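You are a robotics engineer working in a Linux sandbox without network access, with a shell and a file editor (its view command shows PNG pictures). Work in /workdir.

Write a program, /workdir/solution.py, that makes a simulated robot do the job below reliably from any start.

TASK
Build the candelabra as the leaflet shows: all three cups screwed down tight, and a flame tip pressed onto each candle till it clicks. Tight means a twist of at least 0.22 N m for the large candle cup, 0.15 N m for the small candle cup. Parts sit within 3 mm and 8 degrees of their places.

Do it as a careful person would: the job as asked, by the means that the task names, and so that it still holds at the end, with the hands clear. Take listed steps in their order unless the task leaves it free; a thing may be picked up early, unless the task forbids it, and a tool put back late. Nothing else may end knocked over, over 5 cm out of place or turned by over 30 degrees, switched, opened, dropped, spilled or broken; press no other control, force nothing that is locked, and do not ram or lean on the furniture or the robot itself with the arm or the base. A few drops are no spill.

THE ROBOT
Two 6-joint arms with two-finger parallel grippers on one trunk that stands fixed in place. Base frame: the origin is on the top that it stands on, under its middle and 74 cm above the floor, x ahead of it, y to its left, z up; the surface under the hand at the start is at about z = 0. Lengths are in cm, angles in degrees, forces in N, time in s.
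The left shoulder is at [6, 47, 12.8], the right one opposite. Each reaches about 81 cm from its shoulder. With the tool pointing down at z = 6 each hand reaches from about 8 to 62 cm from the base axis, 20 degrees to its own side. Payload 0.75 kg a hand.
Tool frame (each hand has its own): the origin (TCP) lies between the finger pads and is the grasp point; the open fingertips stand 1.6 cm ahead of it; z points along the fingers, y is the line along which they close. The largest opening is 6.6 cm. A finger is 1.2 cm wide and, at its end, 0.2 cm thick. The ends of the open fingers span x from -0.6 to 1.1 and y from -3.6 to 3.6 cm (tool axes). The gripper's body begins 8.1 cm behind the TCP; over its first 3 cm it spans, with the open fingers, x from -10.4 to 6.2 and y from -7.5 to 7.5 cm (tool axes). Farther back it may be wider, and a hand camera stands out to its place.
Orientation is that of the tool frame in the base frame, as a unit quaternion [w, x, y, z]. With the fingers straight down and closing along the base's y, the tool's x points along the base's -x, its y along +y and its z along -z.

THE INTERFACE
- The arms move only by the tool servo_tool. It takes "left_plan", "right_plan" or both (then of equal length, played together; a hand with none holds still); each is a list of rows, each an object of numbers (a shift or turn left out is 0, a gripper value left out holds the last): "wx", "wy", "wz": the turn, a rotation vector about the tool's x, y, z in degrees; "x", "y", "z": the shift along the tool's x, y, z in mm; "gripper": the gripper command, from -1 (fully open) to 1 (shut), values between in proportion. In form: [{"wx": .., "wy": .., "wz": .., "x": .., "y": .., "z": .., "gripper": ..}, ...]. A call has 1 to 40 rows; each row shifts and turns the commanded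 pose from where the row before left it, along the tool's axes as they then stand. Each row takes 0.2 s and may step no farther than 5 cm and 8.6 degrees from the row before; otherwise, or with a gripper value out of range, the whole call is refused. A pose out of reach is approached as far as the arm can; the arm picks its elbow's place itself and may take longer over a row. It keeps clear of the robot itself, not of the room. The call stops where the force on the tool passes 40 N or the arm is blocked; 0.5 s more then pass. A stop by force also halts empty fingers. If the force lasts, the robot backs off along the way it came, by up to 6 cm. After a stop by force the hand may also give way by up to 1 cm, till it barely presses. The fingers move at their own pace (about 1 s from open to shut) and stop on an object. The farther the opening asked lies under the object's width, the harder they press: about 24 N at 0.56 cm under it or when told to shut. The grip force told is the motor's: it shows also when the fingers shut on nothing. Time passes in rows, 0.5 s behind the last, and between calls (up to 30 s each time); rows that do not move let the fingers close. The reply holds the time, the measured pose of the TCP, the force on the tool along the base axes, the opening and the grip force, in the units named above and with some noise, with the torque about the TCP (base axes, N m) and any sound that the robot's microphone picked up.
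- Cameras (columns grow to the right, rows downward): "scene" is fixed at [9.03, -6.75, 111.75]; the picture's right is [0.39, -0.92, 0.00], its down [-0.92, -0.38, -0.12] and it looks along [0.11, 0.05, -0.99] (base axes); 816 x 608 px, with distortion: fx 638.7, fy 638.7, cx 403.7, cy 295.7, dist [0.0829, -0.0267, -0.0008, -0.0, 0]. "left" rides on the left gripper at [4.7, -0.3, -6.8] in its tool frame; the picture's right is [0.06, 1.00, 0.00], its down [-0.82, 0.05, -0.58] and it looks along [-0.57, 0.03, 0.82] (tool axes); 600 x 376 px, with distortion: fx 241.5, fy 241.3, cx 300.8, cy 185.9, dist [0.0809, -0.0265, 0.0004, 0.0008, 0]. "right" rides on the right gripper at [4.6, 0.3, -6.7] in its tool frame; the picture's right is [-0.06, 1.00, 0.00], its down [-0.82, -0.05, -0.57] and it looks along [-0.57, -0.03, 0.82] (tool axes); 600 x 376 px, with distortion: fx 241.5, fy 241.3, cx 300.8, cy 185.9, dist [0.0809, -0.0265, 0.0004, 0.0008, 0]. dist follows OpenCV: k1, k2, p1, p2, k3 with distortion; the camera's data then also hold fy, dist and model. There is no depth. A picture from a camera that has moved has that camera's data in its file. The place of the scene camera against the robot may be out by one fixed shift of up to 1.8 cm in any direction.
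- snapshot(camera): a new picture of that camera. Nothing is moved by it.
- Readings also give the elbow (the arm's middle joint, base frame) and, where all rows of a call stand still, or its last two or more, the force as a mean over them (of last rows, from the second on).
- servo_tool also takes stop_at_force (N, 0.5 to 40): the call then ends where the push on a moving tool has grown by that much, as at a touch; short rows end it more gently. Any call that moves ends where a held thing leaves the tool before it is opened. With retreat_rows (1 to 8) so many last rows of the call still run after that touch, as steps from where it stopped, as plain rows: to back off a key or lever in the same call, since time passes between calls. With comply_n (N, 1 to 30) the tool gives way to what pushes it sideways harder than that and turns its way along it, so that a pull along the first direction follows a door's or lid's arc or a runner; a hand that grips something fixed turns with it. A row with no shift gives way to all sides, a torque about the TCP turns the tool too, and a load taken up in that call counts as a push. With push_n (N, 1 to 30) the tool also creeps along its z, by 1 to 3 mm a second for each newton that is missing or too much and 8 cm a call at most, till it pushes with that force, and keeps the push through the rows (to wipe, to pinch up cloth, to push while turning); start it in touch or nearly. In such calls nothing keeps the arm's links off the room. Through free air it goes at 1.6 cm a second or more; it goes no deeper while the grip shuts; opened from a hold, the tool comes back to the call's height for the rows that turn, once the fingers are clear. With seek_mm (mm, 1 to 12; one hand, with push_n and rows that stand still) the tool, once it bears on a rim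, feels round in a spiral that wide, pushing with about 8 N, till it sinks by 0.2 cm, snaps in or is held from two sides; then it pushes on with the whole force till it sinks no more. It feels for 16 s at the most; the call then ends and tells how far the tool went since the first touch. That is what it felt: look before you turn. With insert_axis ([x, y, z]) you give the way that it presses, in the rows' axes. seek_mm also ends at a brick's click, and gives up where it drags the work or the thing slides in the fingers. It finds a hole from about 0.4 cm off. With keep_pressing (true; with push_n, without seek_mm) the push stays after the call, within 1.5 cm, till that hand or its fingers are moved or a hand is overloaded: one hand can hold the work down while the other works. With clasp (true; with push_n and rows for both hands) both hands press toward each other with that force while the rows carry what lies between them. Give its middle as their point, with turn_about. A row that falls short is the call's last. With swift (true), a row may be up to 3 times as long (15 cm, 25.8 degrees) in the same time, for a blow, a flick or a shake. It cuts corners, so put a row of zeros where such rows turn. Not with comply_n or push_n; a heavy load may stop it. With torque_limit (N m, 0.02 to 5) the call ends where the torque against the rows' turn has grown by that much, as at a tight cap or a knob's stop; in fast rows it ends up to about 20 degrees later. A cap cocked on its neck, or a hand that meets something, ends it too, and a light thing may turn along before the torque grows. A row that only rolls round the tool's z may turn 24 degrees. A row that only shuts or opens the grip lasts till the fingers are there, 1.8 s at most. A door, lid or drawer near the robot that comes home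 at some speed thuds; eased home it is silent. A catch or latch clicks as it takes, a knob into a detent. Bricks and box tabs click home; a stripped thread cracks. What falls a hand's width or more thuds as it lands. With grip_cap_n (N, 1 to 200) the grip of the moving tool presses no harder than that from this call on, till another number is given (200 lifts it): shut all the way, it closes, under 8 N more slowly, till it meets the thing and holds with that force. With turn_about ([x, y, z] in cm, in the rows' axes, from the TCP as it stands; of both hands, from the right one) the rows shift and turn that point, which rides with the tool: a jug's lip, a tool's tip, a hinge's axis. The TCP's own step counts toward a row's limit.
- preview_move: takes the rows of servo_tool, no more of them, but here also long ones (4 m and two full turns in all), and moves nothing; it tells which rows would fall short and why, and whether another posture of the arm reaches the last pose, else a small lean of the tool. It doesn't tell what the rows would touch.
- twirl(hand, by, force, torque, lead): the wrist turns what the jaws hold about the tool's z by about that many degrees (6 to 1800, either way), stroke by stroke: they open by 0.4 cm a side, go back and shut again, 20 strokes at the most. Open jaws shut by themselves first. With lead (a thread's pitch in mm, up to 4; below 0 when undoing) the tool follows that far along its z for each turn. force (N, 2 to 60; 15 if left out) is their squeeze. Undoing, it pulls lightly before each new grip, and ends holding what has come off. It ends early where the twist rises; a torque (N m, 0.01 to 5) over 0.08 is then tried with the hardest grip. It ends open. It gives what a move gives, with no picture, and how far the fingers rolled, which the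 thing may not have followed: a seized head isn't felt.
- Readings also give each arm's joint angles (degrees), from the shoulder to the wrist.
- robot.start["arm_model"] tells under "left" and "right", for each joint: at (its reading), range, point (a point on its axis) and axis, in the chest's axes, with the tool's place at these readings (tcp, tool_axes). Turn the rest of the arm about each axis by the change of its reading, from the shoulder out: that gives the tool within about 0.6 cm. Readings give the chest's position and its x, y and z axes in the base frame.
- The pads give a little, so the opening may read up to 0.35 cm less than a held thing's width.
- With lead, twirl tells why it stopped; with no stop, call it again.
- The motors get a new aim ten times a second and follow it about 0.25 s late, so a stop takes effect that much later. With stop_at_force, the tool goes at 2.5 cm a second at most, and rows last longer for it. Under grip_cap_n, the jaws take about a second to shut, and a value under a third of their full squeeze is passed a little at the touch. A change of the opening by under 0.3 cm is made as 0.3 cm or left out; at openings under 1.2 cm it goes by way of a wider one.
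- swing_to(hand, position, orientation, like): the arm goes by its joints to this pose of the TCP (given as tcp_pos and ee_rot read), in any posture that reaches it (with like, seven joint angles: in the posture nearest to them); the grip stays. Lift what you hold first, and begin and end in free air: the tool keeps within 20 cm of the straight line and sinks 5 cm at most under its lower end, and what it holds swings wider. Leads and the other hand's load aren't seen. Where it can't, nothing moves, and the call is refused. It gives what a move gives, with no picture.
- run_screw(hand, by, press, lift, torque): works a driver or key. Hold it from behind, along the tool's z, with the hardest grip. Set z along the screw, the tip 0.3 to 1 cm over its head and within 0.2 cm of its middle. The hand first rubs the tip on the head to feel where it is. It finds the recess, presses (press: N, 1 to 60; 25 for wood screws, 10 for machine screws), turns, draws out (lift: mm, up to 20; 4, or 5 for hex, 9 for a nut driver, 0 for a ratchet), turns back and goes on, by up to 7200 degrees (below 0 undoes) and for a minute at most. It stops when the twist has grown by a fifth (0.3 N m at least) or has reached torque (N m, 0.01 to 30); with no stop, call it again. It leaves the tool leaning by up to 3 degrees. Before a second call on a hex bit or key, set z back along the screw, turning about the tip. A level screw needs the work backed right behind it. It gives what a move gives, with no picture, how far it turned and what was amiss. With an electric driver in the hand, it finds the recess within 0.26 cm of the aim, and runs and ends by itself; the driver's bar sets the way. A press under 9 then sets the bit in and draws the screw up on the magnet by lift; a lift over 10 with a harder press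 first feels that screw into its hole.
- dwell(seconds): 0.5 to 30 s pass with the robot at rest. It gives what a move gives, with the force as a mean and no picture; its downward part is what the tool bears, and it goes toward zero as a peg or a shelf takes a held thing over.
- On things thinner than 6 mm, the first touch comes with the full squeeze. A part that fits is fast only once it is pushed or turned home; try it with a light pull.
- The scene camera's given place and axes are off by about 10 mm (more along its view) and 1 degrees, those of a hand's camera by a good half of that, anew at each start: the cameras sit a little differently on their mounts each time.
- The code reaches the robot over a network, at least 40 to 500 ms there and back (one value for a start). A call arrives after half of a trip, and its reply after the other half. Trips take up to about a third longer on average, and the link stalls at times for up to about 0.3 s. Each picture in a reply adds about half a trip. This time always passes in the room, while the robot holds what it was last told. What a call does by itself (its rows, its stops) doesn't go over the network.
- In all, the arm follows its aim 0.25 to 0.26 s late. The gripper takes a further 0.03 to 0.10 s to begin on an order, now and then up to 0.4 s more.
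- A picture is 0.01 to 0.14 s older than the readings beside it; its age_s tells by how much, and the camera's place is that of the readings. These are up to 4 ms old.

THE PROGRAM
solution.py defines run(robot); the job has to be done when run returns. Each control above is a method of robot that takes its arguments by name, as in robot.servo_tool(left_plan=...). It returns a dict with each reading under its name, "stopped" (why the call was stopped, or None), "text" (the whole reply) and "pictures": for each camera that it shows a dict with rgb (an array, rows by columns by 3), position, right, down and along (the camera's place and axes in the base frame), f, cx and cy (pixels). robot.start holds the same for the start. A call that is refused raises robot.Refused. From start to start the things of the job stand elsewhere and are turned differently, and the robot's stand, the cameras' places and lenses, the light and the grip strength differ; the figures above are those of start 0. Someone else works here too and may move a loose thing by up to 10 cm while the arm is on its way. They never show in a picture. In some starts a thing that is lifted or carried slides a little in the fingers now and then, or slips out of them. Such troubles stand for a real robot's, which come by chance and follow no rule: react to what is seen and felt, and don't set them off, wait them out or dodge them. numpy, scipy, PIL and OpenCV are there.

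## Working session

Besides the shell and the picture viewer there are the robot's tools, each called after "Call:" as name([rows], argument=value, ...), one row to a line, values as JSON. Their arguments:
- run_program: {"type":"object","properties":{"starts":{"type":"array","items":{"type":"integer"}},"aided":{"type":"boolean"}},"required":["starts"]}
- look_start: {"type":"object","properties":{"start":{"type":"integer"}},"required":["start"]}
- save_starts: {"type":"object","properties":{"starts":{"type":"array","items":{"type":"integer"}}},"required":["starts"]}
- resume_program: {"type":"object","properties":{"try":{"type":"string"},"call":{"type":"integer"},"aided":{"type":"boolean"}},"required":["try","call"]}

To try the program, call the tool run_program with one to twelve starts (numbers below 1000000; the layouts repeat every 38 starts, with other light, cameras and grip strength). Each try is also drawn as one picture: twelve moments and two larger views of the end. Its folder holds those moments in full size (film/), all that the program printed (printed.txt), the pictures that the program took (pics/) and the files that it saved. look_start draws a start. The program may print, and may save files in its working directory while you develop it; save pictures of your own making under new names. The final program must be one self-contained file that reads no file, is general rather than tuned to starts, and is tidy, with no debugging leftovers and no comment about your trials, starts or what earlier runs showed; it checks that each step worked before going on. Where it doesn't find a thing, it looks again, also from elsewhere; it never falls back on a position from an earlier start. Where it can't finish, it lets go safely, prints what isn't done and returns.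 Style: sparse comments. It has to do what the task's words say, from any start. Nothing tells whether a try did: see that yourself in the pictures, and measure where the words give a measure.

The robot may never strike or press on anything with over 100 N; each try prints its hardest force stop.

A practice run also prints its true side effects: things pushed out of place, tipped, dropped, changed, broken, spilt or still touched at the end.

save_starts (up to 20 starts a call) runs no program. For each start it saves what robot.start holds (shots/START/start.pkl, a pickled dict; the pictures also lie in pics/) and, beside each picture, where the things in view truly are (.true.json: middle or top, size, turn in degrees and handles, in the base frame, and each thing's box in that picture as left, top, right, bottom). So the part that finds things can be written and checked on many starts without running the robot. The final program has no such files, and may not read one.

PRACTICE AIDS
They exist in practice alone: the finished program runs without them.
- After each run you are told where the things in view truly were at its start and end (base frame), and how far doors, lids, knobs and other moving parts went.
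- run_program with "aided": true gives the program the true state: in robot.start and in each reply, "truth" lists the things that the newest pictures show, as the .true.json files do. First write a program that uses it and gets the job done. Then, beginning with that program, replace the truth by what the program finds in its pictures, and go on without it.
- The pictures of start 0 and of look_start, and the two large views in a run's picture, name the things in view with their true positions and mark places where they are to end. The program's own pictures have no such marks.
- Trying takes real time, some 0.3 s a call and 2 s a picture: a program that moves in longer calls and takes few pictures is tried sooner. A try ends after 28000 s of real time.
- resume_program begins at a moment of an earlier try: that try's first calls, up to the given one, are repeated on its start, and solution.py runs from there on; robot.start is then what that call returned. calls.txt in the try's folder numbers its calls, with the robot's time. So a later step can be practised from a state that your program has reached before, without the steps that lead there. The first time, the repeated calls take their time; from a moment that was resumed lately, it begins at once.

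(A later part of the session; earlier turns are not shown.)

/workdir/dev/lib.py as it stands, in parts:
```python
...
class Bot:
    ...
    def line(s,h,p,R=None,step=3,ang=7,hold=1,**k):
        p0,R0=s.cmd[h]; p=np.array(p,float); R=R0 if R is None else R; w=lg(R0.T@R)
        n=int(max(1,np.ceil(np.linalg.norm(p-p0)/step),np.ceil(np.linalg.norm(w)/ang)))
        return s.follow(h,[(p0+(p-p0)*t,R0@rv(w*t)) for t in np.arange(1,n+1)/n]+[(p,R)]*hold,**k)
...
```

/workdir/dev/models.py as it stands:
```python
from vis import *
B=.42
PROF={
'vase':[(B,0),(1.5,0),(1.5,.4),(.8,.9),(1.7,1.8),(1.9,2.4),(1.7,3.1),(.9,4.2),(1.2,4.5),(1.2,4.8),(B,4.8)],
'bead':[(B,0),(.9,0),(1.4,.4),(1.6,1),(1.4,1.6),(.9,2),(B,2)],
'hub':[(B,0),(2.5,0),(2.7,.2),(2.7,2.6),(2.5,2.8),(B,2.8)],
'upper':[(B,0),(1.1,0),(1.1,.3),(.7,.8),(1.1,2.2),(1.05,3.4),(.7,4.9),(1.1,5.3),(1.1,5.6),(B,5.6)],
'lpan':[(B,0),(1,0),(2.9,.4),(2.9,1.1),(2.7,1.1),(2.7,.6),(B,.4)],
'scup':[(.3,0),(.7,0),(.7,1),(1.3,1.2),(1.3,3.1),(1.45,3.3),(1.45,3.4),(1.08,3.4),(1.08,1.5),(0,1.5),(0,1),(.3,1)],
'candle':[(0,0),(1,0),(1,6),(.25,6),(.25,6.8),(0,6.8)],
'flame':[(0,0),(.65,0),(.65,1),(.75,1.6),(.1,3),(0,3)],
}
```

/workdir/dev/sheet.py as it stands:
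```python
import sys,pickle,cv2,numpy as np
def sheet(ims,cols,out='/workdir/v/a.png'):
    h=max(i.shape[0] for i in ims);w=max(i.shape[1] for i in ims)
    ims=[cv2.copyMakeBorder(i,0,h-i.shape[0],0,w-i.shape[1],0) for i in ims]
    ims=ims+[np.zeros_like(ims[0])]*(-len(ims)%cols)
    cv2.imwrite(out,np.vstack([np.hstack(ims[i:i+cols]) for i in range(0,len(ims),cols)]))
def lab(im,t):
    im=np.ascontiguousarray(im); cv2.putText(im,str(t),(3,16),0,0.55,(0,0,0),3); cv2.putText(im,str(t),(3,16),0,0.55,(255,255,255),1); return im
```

View /workdir/v/a.png

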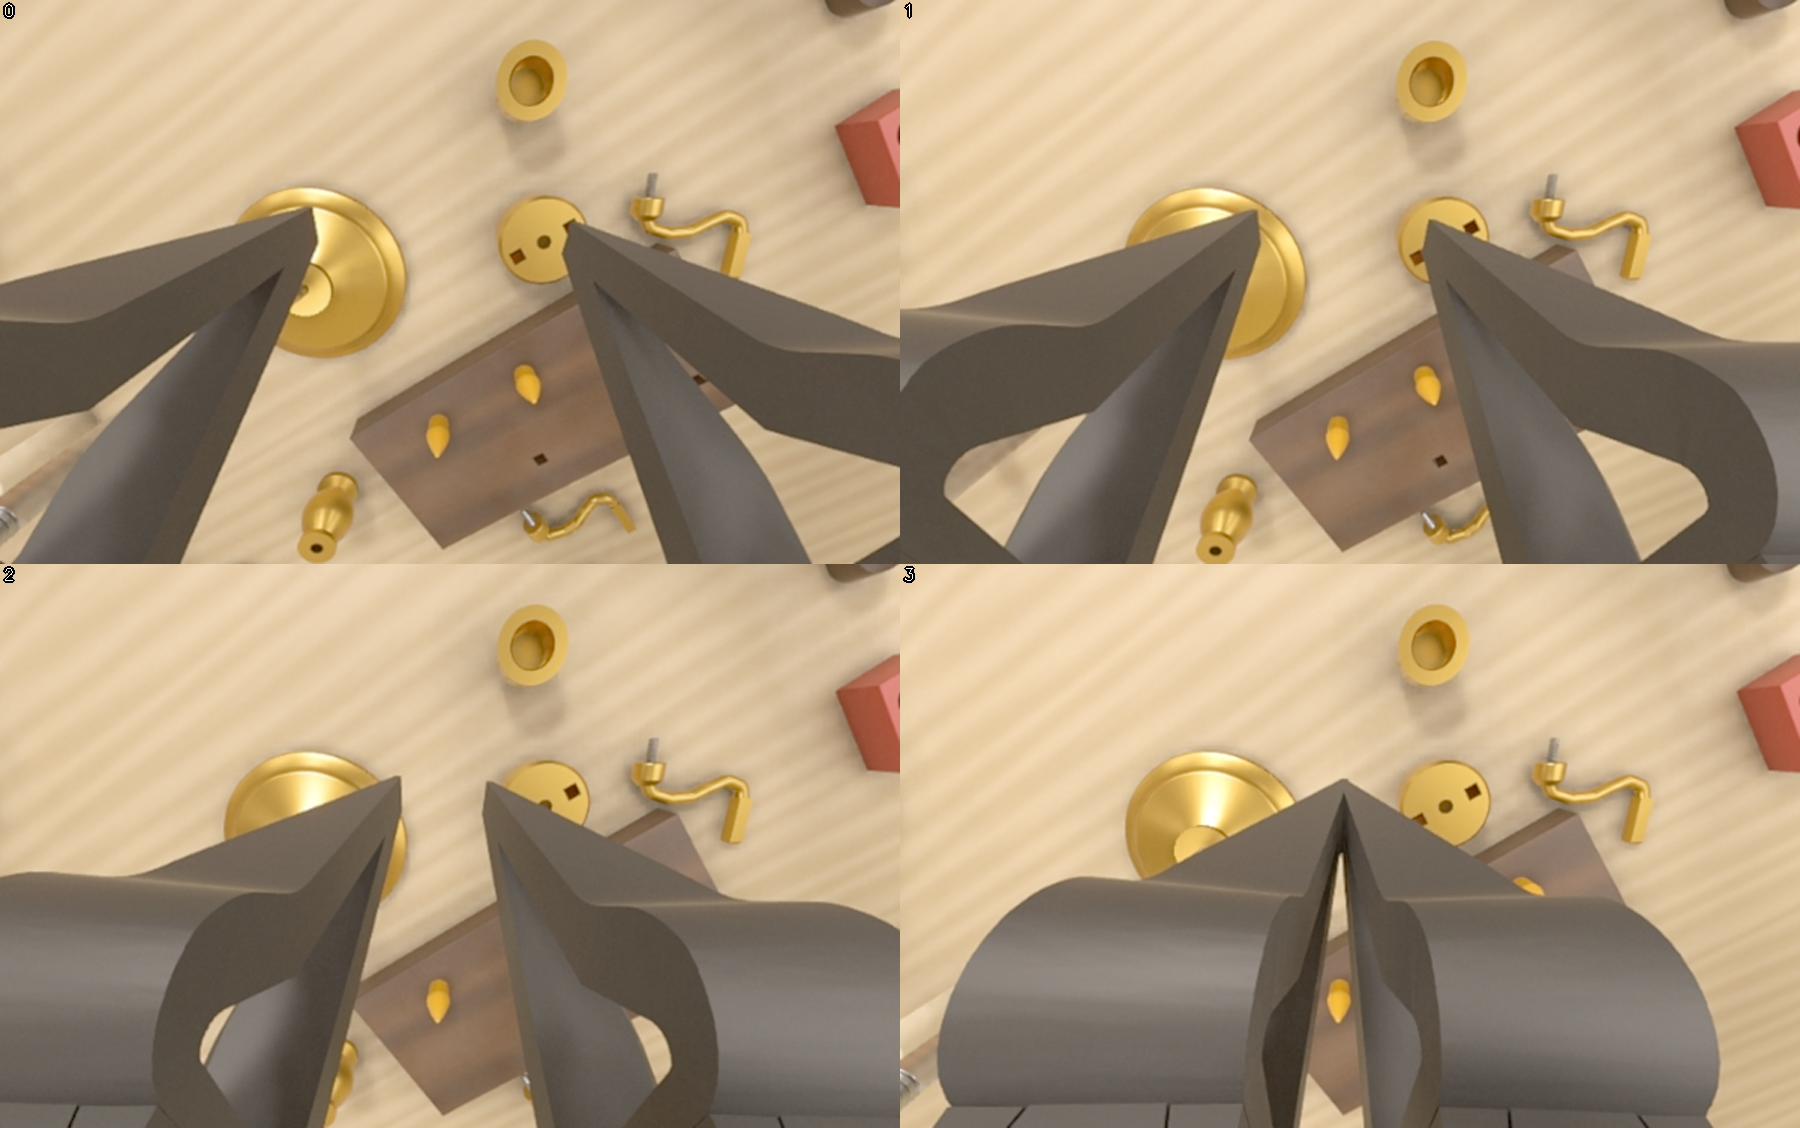

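```bash
cd /workdir/dev; python3 - <<'E'
import pickle,cv2
from sheet import *
from models import *
ims=[]
np.set_printoptions(precision=2,suppress=True,linewidth=220)
for s in range(0,38,3):
    S=pickle.load(open(f'../shots/{s}/start.pkl','rb'))
    h=('left','right')[s%2]
    im=S['pictures'][h]['rgb']; f=cv2.GaussianBlur(im.astype(np.float32),(0,0),.8)+4
    top=f[:150].reshape(-1,3); t=np.median(top[top.sum(1)>np.percentile(top.sum(1),50)],0)
    n=np.log(f/t); a=n[...,2]-n[...,1]; b=n[...,0]-n[...,1]
    print(s,t,end=' | ')
    v=np.dstack([128+a*120,128+0*a+n[...,1]*60,128+b*250]).clip(0,255).astype(np.uint8)
    ims.append(cv2.resize(np.vstack([lab(im[...,::-1],s),v]),None,fx=.62,fy=.62,interpolation=cv2.INTER_AREA))
sheet(ims[:10],5)
E
```

```text
0 [208.97 163.25 111.26] | 3 [257.81 219.87 149.17] | 6 [193.46 151.81 101.52] | 9 [185.04 141.6   94.24] | 12 [171.09 134.56  88.42] | 15 [170.23 139.39  94.68] | 18 [196.4  155.22 106.19] | 21 [195.28 161.78 110.46] | 24 [192.42 152.93 109.35] | 27 [186.36 146.47  96.92] | 30 [175.79 145.07 104.13] | 33 [203.47 165.99 112.84] | 36 [185.49 148.67 101.4 ] | 
```

View /workdir/v/a.png

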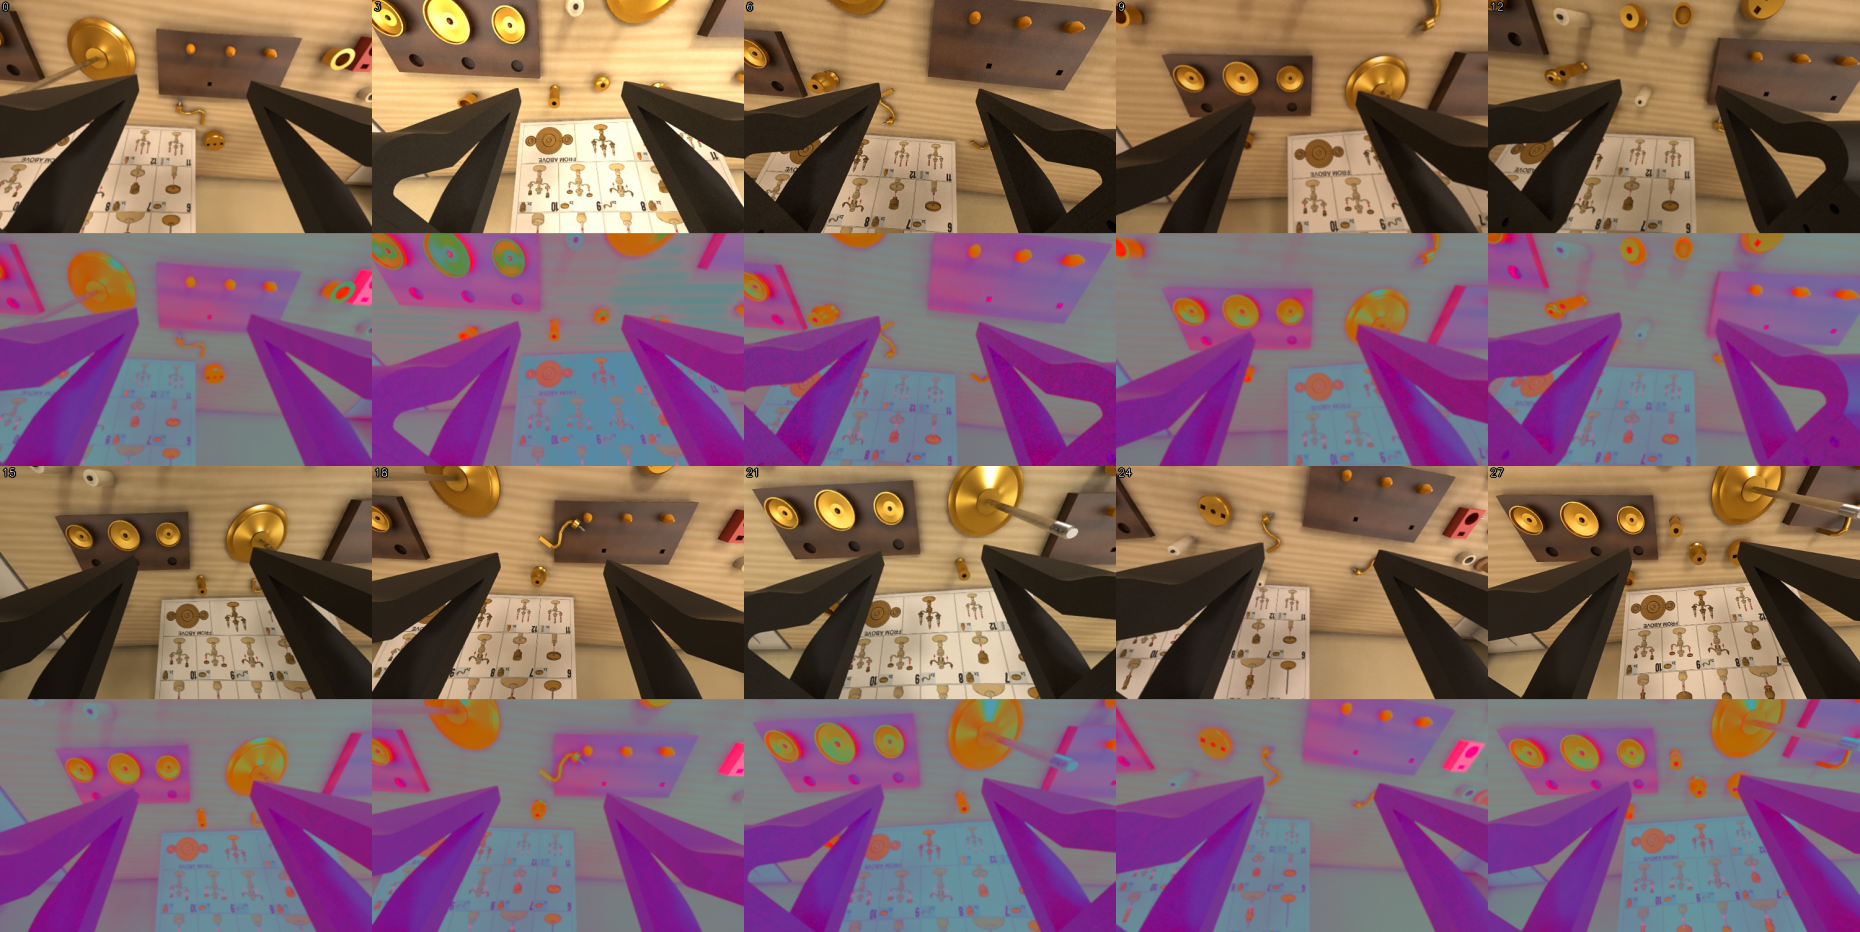

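```bash
mkdir -p /workdir/src; cd /workdir/src
cat > a_geom.py <<'E'
"""Builds the candelabra. Lengths are in cm, angles in degrees, poses are 4x4 matrices."""
import itertools

import cv2
import numpy as np
from numpy.linalg import norm
from scipy import ndimage, optimize
from scipy.spatial import ConvexHull, cKDTree
from scipy.spatial.transform import Rotation

X, Y, Z = np.eye(3)


def unit(v):
    return v / np.maximum(norm(v, axis=-1, keepdims=True), 1e-12)


def wrap(angle):
    return (angle + 180) % 360 - 180


def bearing(v):
    return np.degrees(np.arctan2(v[1], v[0]))


def between(a, b):
    return np.degrees(np.arccos(np.clip(unit(a) @ unit(b), -1, 1)))


def shift(v):
    T = np.eye(4)
    T[:3, 3] = v
    return T


def turn(v):
    T = np.eye(4)
    T[:3, :3] = cv2.Rodrigues(np.radians(v, dtype=float))[0]
    return T


def motion(v):
    return shift(v[:3]) @ turn(v[3:])


def twist(T):
    return np.r_[T[:3, 3], Rotation.from_matrix(T[:3, :3]).as_rotvec(degrees=True)]


def inv(T):
    out = np.eye(4)
    out[:3, :3] = T[:3, :3].T
    out[:3, 3] = -T[:3, 3] @ T[:3, :3]
    return out


def apply(T, points):
    return points @ T[:3, :3].T + T[:3, 3]


def placed(T, position):
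    out = T.copy()
    out[:3, 3] = position
    return out


def aligned(T, axis):
    """T turned about its origin by the least angle that lays its z along axis."""
    return placed(turn(unit(np.cross(T[:3, 2], axis)) * between(T[:3, 2], axis)) @ T, T[:3, 3])


def blend(A, B, t):
    return A @ motion(twist(inv(A) @ B) * t)


def pointing(heading, tilt=0, roll=0):
    """Tool orientation: fingers down, then tilted toward the heading, then rolled."""
    return turn(Z * heading) @ turn(Y * (180 - tilt)) @ turn(Z * roll)


def corners(*spans):
    return np.array(list(itertools.product(*spans)), float)


def along(a, b, step):
    n = max(1, int(np.ceil(norm(b - a) / step)))
    return a + (b - a) * ((np.arange(n) + 0.5) / n)[:, None]
E
cat > b_shapes.py <<'E'
# ---------------------------------------------------------------- shapes
# edges() gives rows of: point, tangent, outward direction, 1 if on the silhouette.

class Lathe:
    """A body turned about z from an anticlockwise (radius, height) profile."""

    def __init__(self, profile, tone='brass'):
        self.profile, self.tone = np.array(profile, float), tone
        self.next = np.roll(self.profile, -1, 0)
        self.tangent = unit(self.next - self.profile)
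        self.normal = self.tangent[:, ::-1] * [1, -1]
        (_, self.low), (self.radius, self.high) = self.profile.min(0), self.profile.max(0)
        section = np.zeros((int((self.high - self.low) * 100) + 21, int(self.radius * 100) + 11), np.uint8)
        cv2.fillPoly(section, [np.round((self.profile - [0, self.low - 0.1]) * 1600).astype(np.int32)], 1, shift=4)
        self.section = cv2.erode(section, np.ones((5, 5), np.uint8)) > 0
        rings = np.vstack([self.profile] + [along(a, b, 0.7) for a, b in zip(self.profile, self.next)])
        self.cloud = thinned(np.vstack([ring(r, z, 0.3) for r, z in rings]), 0.45)

    def edges(self, eye, step):
        far, side = np.hypot(eye[0], eye[1]) + 1e-9, np.arctan2(eye[1], eye[0])
        rows = []
        for a, b, t, n, m in zip(self.profile, self.next, self.tangent, self.normal, np.roll(self.normal, 1, 0)):
            if a[0] > 0:
                c, s, _ = ring(1, 0, min(step / a[0], 0.5)).T
                gap = eye[0] * c + eye[1] * s - a[0]
                before, after = (k[0] * gap + k[1] * (eye[2] - a[1]) > 0 for k in (m, n))
                rim = (before != after) & (m[0] * n[1] > m[1] * n[0])
                keep = rim | (before & after & (m @ n < 0.8))
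                out, one = unit(m + n), np.ones_like(c)
                rows.append(np.column_stack([a[0] * c, a[0] * s, a[1] * one, -s, c, 0 * one,
                                             out[0] * c, out[0] * s, out[1] * one, rim])[keep])
            graze = (n[0] * a[0] - n[1] * (eye[2] - a[1])) / (n[0] * far) if n[0] > 0.01 else 1
            if abs(graze) < 1:
                r, z = along(a, b, step).T
                for angle in (side + np.arccos(graze), side - np.arccos(graze)):
                    c, s = np.cos(angle), np.sin(angle)
                    rest = [t[0] * c, t[0] * s, t[1], n[0] * c, n[0] * s, n[1], 1]
                    rows.append(np.column_stack([r * c, r * s, z, np.tile(rest, (len(r), 1))]))
        return np.vstack(rows)

    def hides(self, points, eye):
        d = unit(eye - points)
        a = (d[:, :2] ** 2).sum(1) + 1e-9
        b = (d[:, :2] * points[:, :2]).sum(1)
        root = np.sqrt(np.maximum(b * b - a * ((points[:, :2] ** 2).sum(1) - self.radius ** 2), 0))
        slab = np.sort((np.array([self.low, self.high]) - points[:, 2:]) / (d[:, 2:] + 1e-9), 1)
        first = np.maximum(np.maximum((-b - root) / a, slab[:, 0]), 0.04)
        last = np.minimum(np.minimum((root - b) / a, slab[:, 1]), norm(eye - points, axis=1))
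        hit = last > first
        t = np.linspace(first[hit], last[hit], 32).T
        P = points[hit, None] + d[hit, None] * t[..., None]
        hit[hit] = self.section[((P[..., 2] - self.low) * 100 + 10.5).astype(int),
                                (np.hypot(P[..., 0], P[..., 1]) * 100 + 0.5).astype(int)].any(1)
        return hit


class Hull:
    """A convex body round some points."""

    def __init__(self, points, tone='brass'):
        self.points, self.tone = np.array(points, float), tone
        hull = ConvexHull(self.points)
        self.planes = np.unique(hull.equations.round(6), axis=0)
        self.creases = []
        for i, j in ((i, j) for i, row in enumerate(hull.neighbors) for j in row if j > i):
            m, n = hull.equations[[i, j], :3]
            if m @ n < 0.99999:
                self.creases.append((*self.points[np.intersect1d(hull.simplices[i], hull.simplices[j])], m, n))
        self.cloud = np.vstack([self.points] + [along(a, b, 1.0) for a, b, _, _ in self.creases])

    def edges(self, eye, step):
        rows = [np.zeros((0, 10))]
        for a, b, m, n in self.creases:
            front = int(m @ (eye - a) > 0) + int(n @ (eye - a) > 0)
            if front == 1 or (front == 2 and m @ n < 0.8):
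                P = along(a, b, step)
                rows.append(np.column_stack([P, np.tile([*unit(b - a), *unit(m + n), front == 1], (len(P), 1))]))
        return np.vstack(rows)

    def distance(self, points):
        return (points @ self.planes[:, :3].T + self.planes[:, 3]).max(-1)

    def hides(self, points, eye, margin=-0.01):
        start = points @ self.planes[:, :3].T + self.planes[:, 3] - margin
        rate = (eye - points) @ self.planes[:, :3].T + 1e-12
        t = -start / rate
        return np.where(rate < 0, t, 0).max(1).clip(0) < np.where(rate > 0, t, 1).min(1).clip(None, 1)


class Tube:
    """A round bar bent along a line of points."""

    def __init__(self, line, radius, tone='brass'):
        self.line, self.radius, self.tone = np.array(line, float), radius, tone
        self.core = self.spine(0.15)[0]
        self.cloud = np.vstack([self.core[::3] + d * radius for d in (X, -X, Y, -Y, Z, -Z)])

    def spine(self, step):
        runs = [(along(a, b, step), unit(b - a)) for a, b in zip(self.line, self.line[1:])]
        return np.vstack([P for P, _ in runs]), np.vstack([np.tile(t, (len(P), 1)) for P, t in runs])

    def edges(self, eye, step):
        P, t = self.spine(step)
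        n = unit(np.cross(t, eye - P))
        return np.vstack([np.column_stack([P + s * n * self.radius, t, s * n, np.ones(len(P))]) for s in (1, -1)])

    def hides(self, points, eye):
        d = unit(eye - points)
        t = d @ self.core.T - (d * points).sum(1, keepdims=True)
        miss = (self.core ** 2).sum(1) - 2 * points @ self.core.T + (points ** 2).sum(1, keepdims=True) - t * t
        return ((t > 0) & (miss < (self.radius - 0.02) ** 2)).any(1)


def ring(radius, z, step):
    angle = np.linspace(0, 2 * np.pi, max(1, int(np.ceil(2 * np.pi * radius / step))), endpoint=False)
    return np.column_stack([radius * np.cos(angle), radius * np.sin(angle), np.full(len(angle), z)])


def thinned(points, cell):
    return points[np.unique(np.floor(points / cell + 0.5), axis=0, return_index=True)[1]]
E
cat > d_vision.py <<'E'
# ---------------------------------------------------------------- fitting shapes to pictures

class Var:
    """An uncertain link in a chain of poses: its value, and the spread about where it began."""

    def __init__(self, T=np.eye(4), shift_spread=0.0, turn_spread=0.0):
        self.T = self.prior = T
        self.spread = np.r_[np.ones(3) * shift_spread, np.ones(3) * turn_spread]


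def resolve(chain):
    T, links = np.eye(4), []
    for link in chain:
        T = T @ (link.T if isinstance(link, Var) else link)
        if isinstance(link, Var) and link.spread.any():
            links.append((link, T))
    return T, links


class Body:
    """Shapes, each at its offset, at the end of a chain of poses. With a margin it only hides others."""

    def __init__(self, shapes, chain, margin=None):
        self.shapes, self.chain, self.margin = shapes, chain, margin

    @property
    def pose(self):
        return resolve(self.chain)[0]


class Sight:
    """A picture, the chain that leads to its camera, and the bodies to look for in it."""

    def __init__(self, picture, chain, bodies=()):
        self.chain, self.bodies, self.rgb = chain, list(bodies), picture['rgb']
        self.focal = np.array([picture['f'], picture.get('fy', picture['f'])])
        self.centre = np.array([picture['cx'], picture['cy']])
        self.lens = np.array(picture.get('dist', np.zeros(5)), float)
        self.size = np.array(self.rgb.shape[1::-1])
        self.smooth = cv2.GaussianBlur(self.rgb.astype(np.float32), (0, 0), 0.6)

    @property
    def pose(self):
        return resolve(self.chain)[0]

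    def project(self, points, camera=None):
        Q = apply(inv(self.pose if camera is None else camera), points)
        x, y = np.moveaxis(Q[..., :2] / np.maximum(Q[..., 2:], 1e-3), -1, 0)
        r2 = np.minimum(x * x + y * y, 2.6)
        k1, k2, p1, p2, k3 = self.lens
        k = 1 + r2 * (k1 + r2 * (k2 + r2 * k3))
        return np.stack([x * k + 2 * p1 * x * y + p2 * (r2 + 2 * x * x),
                         y * k + p1 * (r2 + 2 * y * y) + 2 * p2 * x * y], -1) * self.focal + self.centre

    def rays(self, pixels):
        pixels = np.asarray(pixels, float)
        K = np.array([[self.focal[0], 0, self.centre[0]], [0, self.focal[1], self.centre[1]], Z])
        flat = cv2.undistortPointsIter(pixels.reshape(-1, 1, 2), K, self.lens, None, None, (3, 20, 1e-7))
        return unit(np.insert(flat.reshape(pixels.shape), 2, 1, -1)) @ self.pose[:3, :3].T

    def on_plane(self, pixels, height):
        eye, rays = self.pose[:3, 3], self.rays(pixels)
        return eye + rays * (height - eye[2]) / np.minimum(rays[..., 2:], -0.02)

    def inside(self, pixels, border=3):
        return ((pixels > border) & (pixels < self.size - 1 - border)).all(-1)

    def hidden(self, points, bodies):
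        eye = self.pose[:3, 3]
        out = np.zeros(len(points), bool)
        for body in bodies:
            T = body.pose
            for shape, offset in body.shapes:
                back = inv(T @ offset)
                extra = () if body.margin is None or not isinstance(shape, Hull) else (body.margin,)
                out[~out] = shape.hides(apply(back, points[~out]), apply(back, eye), *extra)
        return out

    def outline(self, body, others=None, spacing=2.5):
        """The body's edges that can be seen, in its own frame, with their tones."""
        T, camera = body.pose, self.pose
        rows, tones = [], []
        for shape, offset in body.shapes:
            eye = apply(inv(T @ offset), camera[:3, 3])
            E = shape.edges(eye, spacing * norm(eye - shape.cloud.mean(0)) / self.focal[0])
            rows.append(np.column_stack([apply(offset, E[:, :3]), E[:, 3:6] @ offset[:3, :3].T,
                                         E[:, 6:9] @ offset[:3, :3].T, E[:, 9]]))
            tones += [shape.tone] * len(E)
        E, tones = np.vstack(rows), np.array(tones)
        P = apply(T, E[:, :3])
        keep = self.inside(self.project(P, camera)) & ((P - camera[:3, 3]) @ camera[:3, 2] > 1)
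        keep[keep] = ~self.hidden(P[keep], self.bodies if others is None else [body, *others])
        return E[keep], tones[keep]

    def trace(self, T, E):
        """Places, pixels, outward normals in the picture, and pixels gained per cm, of edges at pose T."""
        P = apply(T, E[:, :3])
        pixels = self.project(P[:, None] + np.vstack([np.zeros(3), np.eye(3) * 0.01]))
        slope = (pixels[:, 1:] - pixels[:, :1]) * 100
        tangent, outward = (np.einsum('ni,nij->nj', E[:, k:k + 3] @ T[:3, :3].T, slope) for k in (3, 6))
        normal = unit(tangent[:, ::-1] * [1, -1])
        normal *= np.where((normal * outward).sum(1) < 0, -1, 1)[:, None]
        return P, pixels[:, 0], normal, np.einsum('nij,nj->ni', slope, normal)

    def measure(self, pixels, normal, reach):
        """Offset to the nearest clear edge along each normal, and how far to trust it."""
        t = np.arange(-reach - 1, reach + 1.01, 0.5)
        colour = sample(self.smooth, pixels[:, None] + normal[:, None] * t[:, None], cv2.INTER_CUBIC)
        step, t = norm((colour[:, 2:] - colour[:, :-2]) * [0.7, 0.8, 1.3], axis=2), t[1:-1]
        peak = np.zeros_like(step)
        peak[:, 1:-1] = (step[:, 1:-1] >= step[:, 2:]) & (step[:, 1:-1] > step[:, :-2])
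        i = np.arange(len(step))
        j = (peak * np.minimum(step, 30) * np.exp(-(t / reach) ** 2)).argmax(1).clip(1, len(t) - 2)
        a, b, c = step[i, j - 1], step[i, j], step[i, j + 1]
        offset = t[j] + 0.25 * (a - c) / np.minimum(a - 2 * b + c, -1e-6) * peak[i, j]
        return offset, ((b - 3) / 10).clip(0, 1) * peak[i, j]


def sample(image, pixels, mode=cv2.INTER_LINEAR):
    pixels = pixels.astype(np.float32)
    return cv2.remap(image, pixels[..., 0], pixels[..., 1], mode, borderMode=cv2.BORDER_REPLICATE)


class Fit:
    """Moves every free link until the bodies' edges lie on the edges in the sights."""

    def __init__(self, sights, reaches=(6, 4, 3, 2, 1.5, 1.5)):
        self.pairs = [(s, b) for s in sights for b in s.bodies if b.margin is None]
        self.columns = {}
        for sight, body in self.pairs:
            for var, _ in resolve(sight.chain)[1] + resolve(body.chain)[1]:
                self.columns.setdefault(var, 6 * len(self.columns))
        self.size = 6 * len(self.columns)
        spread = np.concatenate([var.spread for var in self.columns])
        self.stiffness = np.maximum(spread, 1e-5) ** -2.0
        for k, reach in enumerate(reaches):
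            if k % 3 == 0:
                self.edges = [s.outline(b)[0] for s, b in self.pairs]
            self.improve(reach)

    def lever(self, chain, points, gains):
        J = np.zeros((len(points), self.size))
        for var, T in resolve(chain)[1]:
            k = self.columns.get(var)
            if k is not None:
                J[:, k:k + 3] += gains @ T[:3, :3]
                J[:, k + 3:k + 6] += np.radians(np.cross(points - T[:3, 3], gains) @ T[:3, :3])
        return J

    def improve(self, reach):
        blocks = []
        for (sight, body), E in zip(self.pairs, self.edges):
            if len(E):
                P, pixels, normal, gains = sight.trace(body.pose, E)
                offset, trust = sight.measure(pixels, normal, reach)
                J = self.lever(body.chain, P, gains) - self.lever(sight.chain, P, gains)
                used = np.flatnonzero(J.any(0))
                blocks.append((sight, body, J[:, used], used, offset, trust * (0.4 + 0.6 * E[:, 9])))
                blocks[-1] += (0.4 + 0.6 * E[:, 9],)
        pull = -np.concatenate([twist(inv(var.prior) @ var.T) for var in self.columns]) * self.stiffness
        step = np.zeros(self.size)
        for k in range(4):
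            H, g = np.diag(self.stiffness), pull.copy()
            for _, _, J, used, offset, trust, _ in blocks:
                weight = trust / (1 + ((offset - J @ step[used]) / (0.3 * reach)) ** 2) ** (1 if k else 0.5)
                weight = weight / (0.6 * reach) ** 2
                H[np.ix_(used, used)] += J.T @ (J * weight[:, None])
                g[used] += J.T @ (weight * offset)
            step = np.linalg.solve(H, g)
        for var, k in self.columns.items():
            var.T = var.T @ motion(step[k:k + 6])
        self.information = H
        self.hits = [(s, b, (trust * (abs(offset - J @ step[used]) < 0.7)).sum(), most.sum())
                     for s, b, J, used, offset, trust, most in blocks]

    def score(self, body=None, sight=None):
        """The share of the expected edges that were found."""
        rows = [(h, n) for s, b, h, n in self.hits if body in (None, b) and sight in (None, s)]
        return sum(h for h, _ in rows) / (sum(n for _, n in rows) + 5)

    def doubt(self, chain, other, point):
        """Standard deviations along x, y and z of a point on one chain against another chain."""
        P = np.tile(point, (3, 1))
        J = self.lever(chain, P, np.eye(3)) - self.lever(other, P, np.eye(3))
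        return np.sqrt(np.diag(J @ np.linalg.solve(self.information, J.T)))
E
cat > /workdir/dev/core.py <<'E'
import glob,os,sys
os.environ.setdefault('OPENBLAS_NUM_THREADS','1')
for _f in sorted(glob.glob('/workdir/src/[a-z]_*.py')):
    exec(compile(open(_f).read(),_f,'exec'),globals())
import pickle,time
from sheet import sheet,lab
np.set_printoptions(precision=2,suppress=True,linewidth=220)
def campose(pic):
    u,_,vt=np.linalg.svd(np.column_stack([pic['right'],pic['down'],pic['along']])); T=shift(pic['position']); T[:3,:3]=u@vt; return T
def readpose(st,h):
    q=st[h+'_ee_rot']; T=shift(st[h+'_tcp_pos']); T[:3,:3]=Rotation.from_quat([q[1],q[2],q[3],q[0]]).as_matrix(); return T
COL=[(255,0,0),(0,255,0),(255,0,255),(255,255,0),(0,0,255),(255,255,255)]*9
def overlay(s,bodies=None,k=3,box=None,pad=15,gamma=1,size=None):
    bodies=[b for b in s.bodies if b.margin is None] if bodies is None else bodies
    U=[s.project(apply(b.pose,s.outline(b,None if b in s.bodies else s.bodies)[0][:,:3])) for b in bodies]; A=np.vstack(U+[np.zeros((0,2))]); w,h=s.size
    if box is None and not len(A): box=(0,0,w,h)
    x0,y0,x1,y1=box or (int(max(0,A[:,0].min()-pad)),int(max(0,A[:,1].min()-pad)),int(min(w,A[:,0].max()+pad)),int(min(h,A[:,1].max()+pad)))
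    if size: k=size/max(x1-x0,y1-y0)
    im=cv2.resize((255*(s.rgb[y0:y1,x0:x1,::-1]/255.)**gamma).astype(np.uint8),None,fx=k,fy=k,interpolation=cv2.INTER_CUBIC)
    for u,c in zip(U,COL):
        for x,y in ((u-[x0,y0]+.5)*k-.5): cv2.circle(im,(int(round(x)),int(round(y))),1 if k>2.2 else 0,c,-1)
    return im
E
cd /workdir/dev; python3 - <<'E'
from core import *
# nominal mounts over the starts, and first triangulation of finger corners
M={h:[] for h in('left','right')}
for s in range(0,40):
    S=pickle.load(open(f'../shots/{s}/start.pkl','rb'))
    for h in M: M[h].append(twist(inv(readpose(S,h))@campose(S['pictures'][h])))
for h in M: print(h,np.mean(M[h],0),np.std(M[h],0))
L=pickle.load(open('../runs/006_start1/log.pkl','rb'))
S=[Sight(l['pic'],[inv(readpose(l['state'],'left'))@campose(l['pic'])]) for l in L[:4]]; W=[6.59,4.4,2.19,0]
def tri(obs):
    def f(P):
        return np.concatenate([S[i].project(np.array([P[0],sg*(P[1]+W[i]/2),P[2]]))-(np.array(u)-[900*(i%2),564*(i//2)])/1.5 for i,sg,u in obs])
    r=optimize.least_squares(f,[0,0,0]); return r.x,np.abs(r.fun).max()
print(S[0].pose)
print('tip near',tri([(0,-1,(312,207)),(0,1,(569,223)),(1,-1,(1257,211)),(1,1,(1430,220)),(2,-1,(400,777)),(2,1,(488,782))]))
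print('tip far',tri([(0,-1,(317,242)),(0,1,(563,254)),(1,-1,(1259,244)),(1,1,(1425,252)),(2,-1,(401,810)),(2,1,(484,814))]))
print('knee in',tri([(0,-1,(78,322)),(0,1,(788,350)),(1,-1,(1090,326)),(1,1,(1582,344)),(2,-1,(296,893)),(2,1,(578,902))]))
print('knee out',tri([(1,-1,(945,308)),(1,1,(1735,339)),(2,-1,(135,875)),(2,1,(750,901)),(3,-1,(1145,880)),(3,1,(1540,898))]))
E
```

```text
left [  4.7   -0.28  -6.79 -28.06 -26.45  83.6 ] [0.07 0.06 0.02 0.08 0.07 0.07]
right [  4.7    0.28  -6.93 -26.89 -28.51  90.2 ] [0.06 0.08 0.03 0.08 0.08 0.07]
[[ 0.06 -0.82 -0.57  4.76]
 [ 1.    0.05  0.03 -0.29]
 [-0.   -0.58  0.82 -6.79]
 [ 0.    0.    0.    1.  ]]
tip near (array([0.28, 0.25, 2.67]), np.float64(8.49589724265735))
tip far (array([-0.65,  0.22,  2.42]), np.float64(7.456053921267085))
knee in (array([ 1.76,  0.63, -3.67]), np.float64(19.59767876084254))
knee out (array([ 1.64,  2.57, -3.34]), np.float64(11.775438344648649))
```

```bash
cd /workdir/src; python3 - <<'E'
s=open('d_vision.py').read()
a=s.index("    def measure(self"); b=s.index("def sample(")
s=s[:a]+'''    def measure(self, pixels, normal, reach, tones):
        """Offset to the nearest clear edge along each normal, and how far to trust it.

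        A wide search takes only edges with the right tone on their inner side.
        """
        t = np.arange(-reach - 1, reach + 1.01, 0.5)
        colour = sample(self.smooth, pixels[:, None] + normal[:, None] * t[:, None], cv2.INTER_CUBIC)
        step, t = norm((colour[:, 2:] - colour[:, :-2]) * [0.7, 0.8, 1.3], axis=2), t[1:-1]
        if reach > FINE:
            level = np.einsum('ntc,nc->nt', np.log(colour.clip(0) + 8), tones)
            step = np.where(tones.any(1, keepdims=True), (level[:, :-2] - level[:, 2:]).clip(0), step / 2)
        peak = np.zeros_like(step)
        peak[:, 1:-1] = (step[:, 1:-1] >= step[:, 2:]) & (step[:, 1:-1] > step[:, :-2])
        i = np.arange(len(step))
        j = (peak * np.minimum(step, 30) * np.exp(-(t / reach) ** 2)).argmax(1).clip(1, len(t) - 2)
        a, b, c = step[i, j - 1], step[i, j], step[i, j + 1]
        offset = t[j] + 0.25 * (a - c) / np.minimum(a - 2 * b + c, -1e-6) * peak[i, j]
        return offset, ((b - 3) / 10).clip(0, 1) * peak[i, j]


'''+s[b:]
s=s.replace('''class Var:''','''FINE = 4


class Var:''',1)
s=s.replace('''        """The body's edges that can be seen, in its own frame, with their tones."""
        T, camera = body.pose, self.pose
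        rows, tones = [], []
''','''        """The body's edges that can be seen, in its own frame, each followed by its tone."""
        T, camera = body.pose, self.pose
        rows = []
''').replace('''E[:, 6:9] @ offset[:3, :3].T, E[:, 9]]))
            tones += [shape.tone] * len(E)
        E, tones = np.vstack(rows), np.array(tones)
''','''E[:, 6:9] @ offset[:3, :3].T, E[:, 9], np.tile(shape.tone, (len(E), 1))]))
        E = np.vstack(rows)
''').replace("return E[keep], tones[keep]","return E[keep]").replace("s.outline(b)[0] for","s.outline(b) for")
s=s.replace('''                offset, trust = sight.measure(pixels, normal, reach)
''','''                offset, trust = sight.measure(pixels, normal, reach, E[:, 10:])
                worth = np.maximum(E[:, 9], 0.4 * (reach <= FINE))
''').replace('''offset, trust * (0.4 + 0.6 * E[:, 9])))
                blocks[-1] += (0.4 + 0.6 * E[:, 9],)
''','''offset, trust * worth, worth))
''')
open('d_vision.py','w').write(s)
s=open('b_shapes.py').read().replace("tone='brass'","tone=BRASS").replace('''
class Lathe''','''# A tone weighs log red, green and blue so that the material stands out from the table.

BRASS, IVORY, DARK, STEEL = (0, 120, -120), (-200, 0, 200), (-20, -20, -20), (0, 0, 0)


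class Lathe''',1)
open('b_shapes.py','w').write(s)
s=open('../dev/core.py').read().replace("s.bodies)[0][:,:3]","s.bodies)[:,:3]"); open('../dev/core.py','w').write(s)
E
cd /workdir/dev; cat > fing.py <<'E'
from core import *
# geometry: xa, xb, ta, K(x,y at z=-2.5), F(x,y at z=-2.5), ztip
g=np.array([.6,-.6,.2,1.8,2.1,-2.0,.3,1.6])
def lines(g,w):
    xa,xb,ta,kx,ky,fx,fy,zt=g; out=[]
    for s in(1,-1):
        m=np.array([1,s,1]); o=np.array([0,s*w/2,0])
        for a,b,n,c in (([xa,ta,zt],[kx,ky,-2.5],[1,1,1],40),([xb,0,zt],[fx,fy,-2.5],[-1,-1,0],30),([xa,0,zt],[xb,0,zt],[0,-1,.1],6)):
            if c==6 and w<1.5: continue
            if c==30 and w<1.5: continue
            a=np.array(a)*m+o;b=np.array(b)*m+o; t=np.linspace(.12 if c==6 else .04,.88 if c==6 else 1,c)[:,None]
            out.append(np.column_stack([a+(b-a)*t,np.tile([*unit(b-a),*(np.array(n)*m),1,*DARK],(c,1))]))
    return np.vstack(out)
D=[]
for s in range(40):
    S=pickle.load(open(f'../shots/{s}/start.pkl','rb'))
    for h in('left','right'):
        v=Var(inv(readpose(S,h))@campose(S['pictures'][h]),.35,.5); D.append((v,[(Sight(S['pictures'][h],[v]),S[h+'_gripper_width'])],h,s))
for s in (1,77,115):
    L=pickle.load(open(f'../runs/006_start{s}/log.pkl','rb'))
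    for h in('left','right'):
        l=[l for l in L if l['tag']=='fing' and l['cam']==h]; v=Var(inv(readpose(l[0]['state'],h))@campose(l[0]['pic']),.35,.5)
        D.append((v,[(Sight(k['pic'],[v]),k['state'][h+'_gripper_width']) for k in l],h,1000+s))
for it,reach in enumerate((40,30,25,20,15,10,8,6,6,5,5,4,3,2,2,2,2)):
    N=8+6*len(D); H=np.zeros((N,N)); b=np.zeros(N); sc=[]
    H[:8,:8]+=np.diag(1/np.array([.5,.5,.1,1,1,1,1,1e-4])**2*(1e4 if it<2 else 1))
    for i,(v,SS,h,s) in enumerate(D):
        idx=np.r_[:8,8+6*i:14+6*i]; k=slice(8+6*i,14+6*i); q=[]
        H[k,k]+=np.diag(v.spread**-2.); b[k]-=twist(inv(v.prior)@v.T)*v.spread**-2.
        for S,w in SS:
            E=lines(g,w); P,px,n,G=S.trace(np.eye(4),E); off,tr=S.measure(px,n,reach,E[:,10:]); tr=tr*S.inside(px)
            Jg=np.column_stack([((lines(g+d*.01,w)[:,:3]-E[:,:3])*100*G).sum(1) for d in np.eye(8)])
            T=v.T; J=np.column_stack([Jg,-G@T[:3,:3],-np.radians(np.cross(P-T[:3,3],G)@T[:3,:3])])
            W=tr/(1+(off/(.4*reach))**2)/(.4*reach)**2
            H[np.ix_(idx,idx)]+=J.T@(J*W[:,None]); b[idx]+=J.T@(W*off); q.append(np.mean((abs(off)<.7)*tr))
        sc.append(np.mean(q))
    d=np.linalg.solve(H,b); g=g+d[:8]
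    for i,(v,*_) in enumerate(D): v.T=v.T@motion(d[8+6*i:14+6*i])
    print(reach,g,np.percentile(sc,[0,10,50]))
for hh in('left','right'):
    e=np.array([np.r_[v.T[:3,3]-v.prior[:3,3],twist(inv(v.prior)@v.T)[3:]] for (v,_,h,s),c in zip(D,sc) if h==hh and c>.4]); print(hh,len(e),e.mean(0),e.std(0),abs(e).max(0))
for (v,_,h,s),c in zip(D,sc):
    if s>=1000 or s in(0,1,38,39) or c<.4: print(s,h,v.T[:3,3]-v.prior[:3,3],twist(inv(v.prior)@v.T)[3:],round(c,2))
E
python3 fing.py
```

```text
40 [ 0.61 -0.59  0.2   1.74  2.09 -1.98  0.35  1.6 ] [0.   0.   0.03]
30 [ 0.61 -0.59  0.2   1.65  2.06 -1.95  0.41  1.6 ] [0.01 0.02 0.08]
25 [ 0.77 -0.22  0.14  1.68  1.73 -1.58  0.33  1.6 ] [0.01 0.07 0.13]
20 [ 0.78 -0.2   0.09  1.68  1.7  -1.56  0.34  1.6 ] [0.   0.13 0.46]
15 [ 0.8  -0.2   0.04  1.68  1.7  -1.59  0.36  1.6 ] [0.05 0.3  0.71]
10 [ 0.81 -0.2   0.01  1.67  1.71 -1.61  0.37  1.6 ] [0.07 0.49 0.82]
8 [ 0.82 -0.2  -0.    1.67  1.73 -1.61  0.37  1.6 ] [0.14 0.66 0.9 ]
6 [ 0.83 -0.19 -0.01  1.67  1.74 -1.61  0.37  1.6 ] [0.16 0.71 0.92]
6 [ 0.83 -0.19 -0.02  1.67  1.74 -1.61  0.37  1.6 ] [0.21 0.74 0.92]
5 [ 0.83 -0.19 -0.02  1.66  1.75 -1.62  0.38  1.6 ] [0.22 0.74 0.92]
5 [ 0.83 -0.19 -0.02  1.67  1.75 -1.62  0.38  1.6 ] [0.22 0.75 0.92]
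4 [ 0.83 -0.22 -0.03  1.66  1.74 -1.64  0.38  1.6 ] [0.15 0.8  0.93]
3 [ 0.83 -0.22 -0.03  1.66  1.74 -1.64  0.38  1.6 ] [0.23 0.84 0.96]
2 [ 0.83 -0.22 -0.02  1.66  1.74 -1.65  0.38  1.6 ] [0.23 0.84 0.97]
2 [ 0.83 -0.22 -0.02  1.66  1.74 -1.65  0.38  1.6 ] [0.23 0.83 0.96]
2 [ 0.83 -0.22 -0.02  1.66  1.74 -1.65  0.38  1.6 ] [0.22 0.82 0.97]
2 [ 0.83 -0.22 -0.02  1.66  1.74 -1.65  0.38  1.6 ] [0.22 0.82 0.96]
left 42 [-0.03 -0.08 -0.09 -0.03  0.24 -0.03] [0.44 0.37 0.62 0.29 0.31 0.3 ] [1.05 1.   1.46 0.83 0.9  0.65]
right 40 [ 0.03 -0.05 -0.02  0.01 -0.23  0.02] [0.42 0.35 0.54 0.29 0.24 0.33] [1.08 0.95 1.3  0.7  0.6  0.71]
0 left [-0.74 -0.28  0.01] [-0.03  0.29  0.3 ] 0.99
0 right [ 0.56  0.54 -1.3 ] [ 0.11 -0.23 -0.24] 0.95
1 left [ 0.1   0.07 -0.18] [-0.34  0.7   0.09] 0.95
1 right [-0.09 -0.44  0.28] [ 0.34 -0.44  0.16] 1.0
3 left [-0.29 -0.3  -0.47] [-0.87  0.22  0.43] 0.27
8 right [ 0.13 -0.2  -0.85] [-0.07 -0.36 -0.01] 0.36
33 right [-0.18  0.04 -0.37] [-0.54 -0.34 -0.24] 0.22
36 right [ 0.33  0.62 -1.1 ] [-0.26 -0.71  1.33] 0.29
38 left [ 0.37  0.42 -1.46] [-0.38  0.62  0.04] 0.97
38 right [ 0.15  0.31 -0.89] [ 0.27  0.09 -0.42] 0.88
39 left [-0.1  -0.65 -0.52] [-0.07  0.23  0.03] 0.94
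39 right [-0.35  0.07  0.59] [-0.11 -0.23  0.4 ] 0.79
1001 left [ 0.07  0.16 -0.21] [-0.21  0.51  0.13] 0.84
1001 right [-0.06 -0.45  0.29] [ 0.38 -0.43  0.06] 0.87
1077 left [-0.75  0.35  0.14] [-0.09  0.35  0.23] 0.94
1077 right [ 0.13  0.23 -0.84] [0.33 0.17 0.17] 0.83
1115 left [0.33 0.21 0.13] [-0.29 -0.16 -0.41] 0.79
1115 right [0.16 0.04 0.34] [ 0.18 -0.51 -0.15] 0.8
```

```bash
cd /workdir/dev; python3 - <<'E'
s=open('fing.py').read()
s=s.replace("g=np.array([.6,-.6,.2,1.8,2.1,-2.0,.3,1.6])","g=np.array([.83,-.22,-.02,1.66,1.74,-1.65,.38,0])").replace("fx,fy,zt=g;","fx,fy,ya=g; zt=1.6;").replace("[xb,0,zt]","[xb,ya,zt]").replace("[xa,0,zt]","[xa,ya,zt]").replace("1,1,1,1,1e-4]","1,1,1,1,.5]").replace("(1e4 if it<2 else 1)","(1e6 if it<8 else 1)").replace("(40,30,25,20,15,10,8,6,6,5,5,4,3,2,2,2,2)","(60,50,40,30,25,20,15,10,8,6,6,5,5,4,3,2,2,2,2,2,2)").replace(",.35,.5)",",.5,.3)").replace("    print(reach,g","    if it>15: print(reach,g")
s+='''
ims=[]
for i in (80,81,82):
  for S,w in D[i][1][1:3]:
    px=S.project(lines(g,w)[:,:3]); c=px[px[:,1].argmin()].astype(int); x0,y0=max(c[0]-60,0),max(c[1]-20,0)
    im=cv2.resize((255*(S.rgb[y0:y0+90,x0:x0+120,::-1]/255.)**.6).astype(np.uint8),None,fx=5,fy=5,interpolation=cv2.INTER_CUBIC)
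    for x,y in (px-[x0,y0]+.5)*5-.5: cv2.circle(im,(int(x),int(y)),1,(0,0,255),-1)
    ims.append(im)
sheet(ims,3)
'''
open('fing.py','w').write(s)
E
python3 fing.py
```

```text
2 [ 0.88 -0.16 -0.02  1.7   1.76 -1.61  0.39 -0.01] [0.42 0.85 0.97]
2 [ 0.88 -0.16 -0.02  1.7   1.76 -1.61  0.39 -0.01] [0.43 0.85 0.97]
2 [ 0.88 -0.16 -0.02  1.7   1.76 -1.61  0.39 -0.01] [0.43 0.84 0.97]
2 [ 0.88 -0.16 -0.02  1.7   1.76 -1.61  0.39 -0.01] [0.43 0.85 0.97]
2 [ 0.88 -0.16 -0.02  1.7   1.76 -1.61  0.39 -0.01] [0.44 0.84 0.97]
left 43 [-0.01 -0.07 -0.06 -0.02  0.18 -0.02] [0.46 0.38 0.62 0.26 0.22 0.3 ] [1.04 0.99 1.45 0.73 0.65 0.65]
right 43 [ 0.01 -0.04  0.05 -0.   -0.18  0.01] [0.47 0.4  0.57 0.26 0.17 0.31] [1.14 0.96 1.29 0.65 0.49 0.7 ]
0 left [-0.7  -0.27  0.02] [0.01 0.21 0.29] 0.98
0 right [ 0.61  0.53 -1.29] [ 0.12 -0.16 -0.25] 0.95
1 left [ 0.14  0.1  -0.17] [-0.28  0.53  0.09] 0.96
1 right [-0.04 -0.46  0.3 ] [ 0.32 -0.32  0.16] 1.0
38 left [ 0.4   0.46 -1.45] [-0.31  0.44  0.03] 0.97
38 right [ 0.19  0.31 -0.87] [ 0.27  0.08 -0.43] 0.89
39 left [-0.06 -0.64 -0.51] [-0.04  0.18  0.04] 0.94
39 right [-0.31  0.07  0.61] [-0.07 -0.2   0.39] 0.8
1001 left [ 0.11  0.16 -0.19] [-0.2   0.5   0.13] 0.83
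1001 right [-0.02 -0.45  0.31] [ 0.35 -0.4   0.06] 0.86
1077 left [-0.71  0.35  0.16] [-0.06  0.33  0.23] 0.94
1077 right [ 0.18  0.23 -0.82] [0.31 0.16 0.17] 0.82
1115 left [0.38 0.2  0.15] [-0.27 -0.13 -0.4 ] 0.77
1115 right [0.21 0.04 0.36] [ 0.17 -0.49 -0.15] 0.8
```

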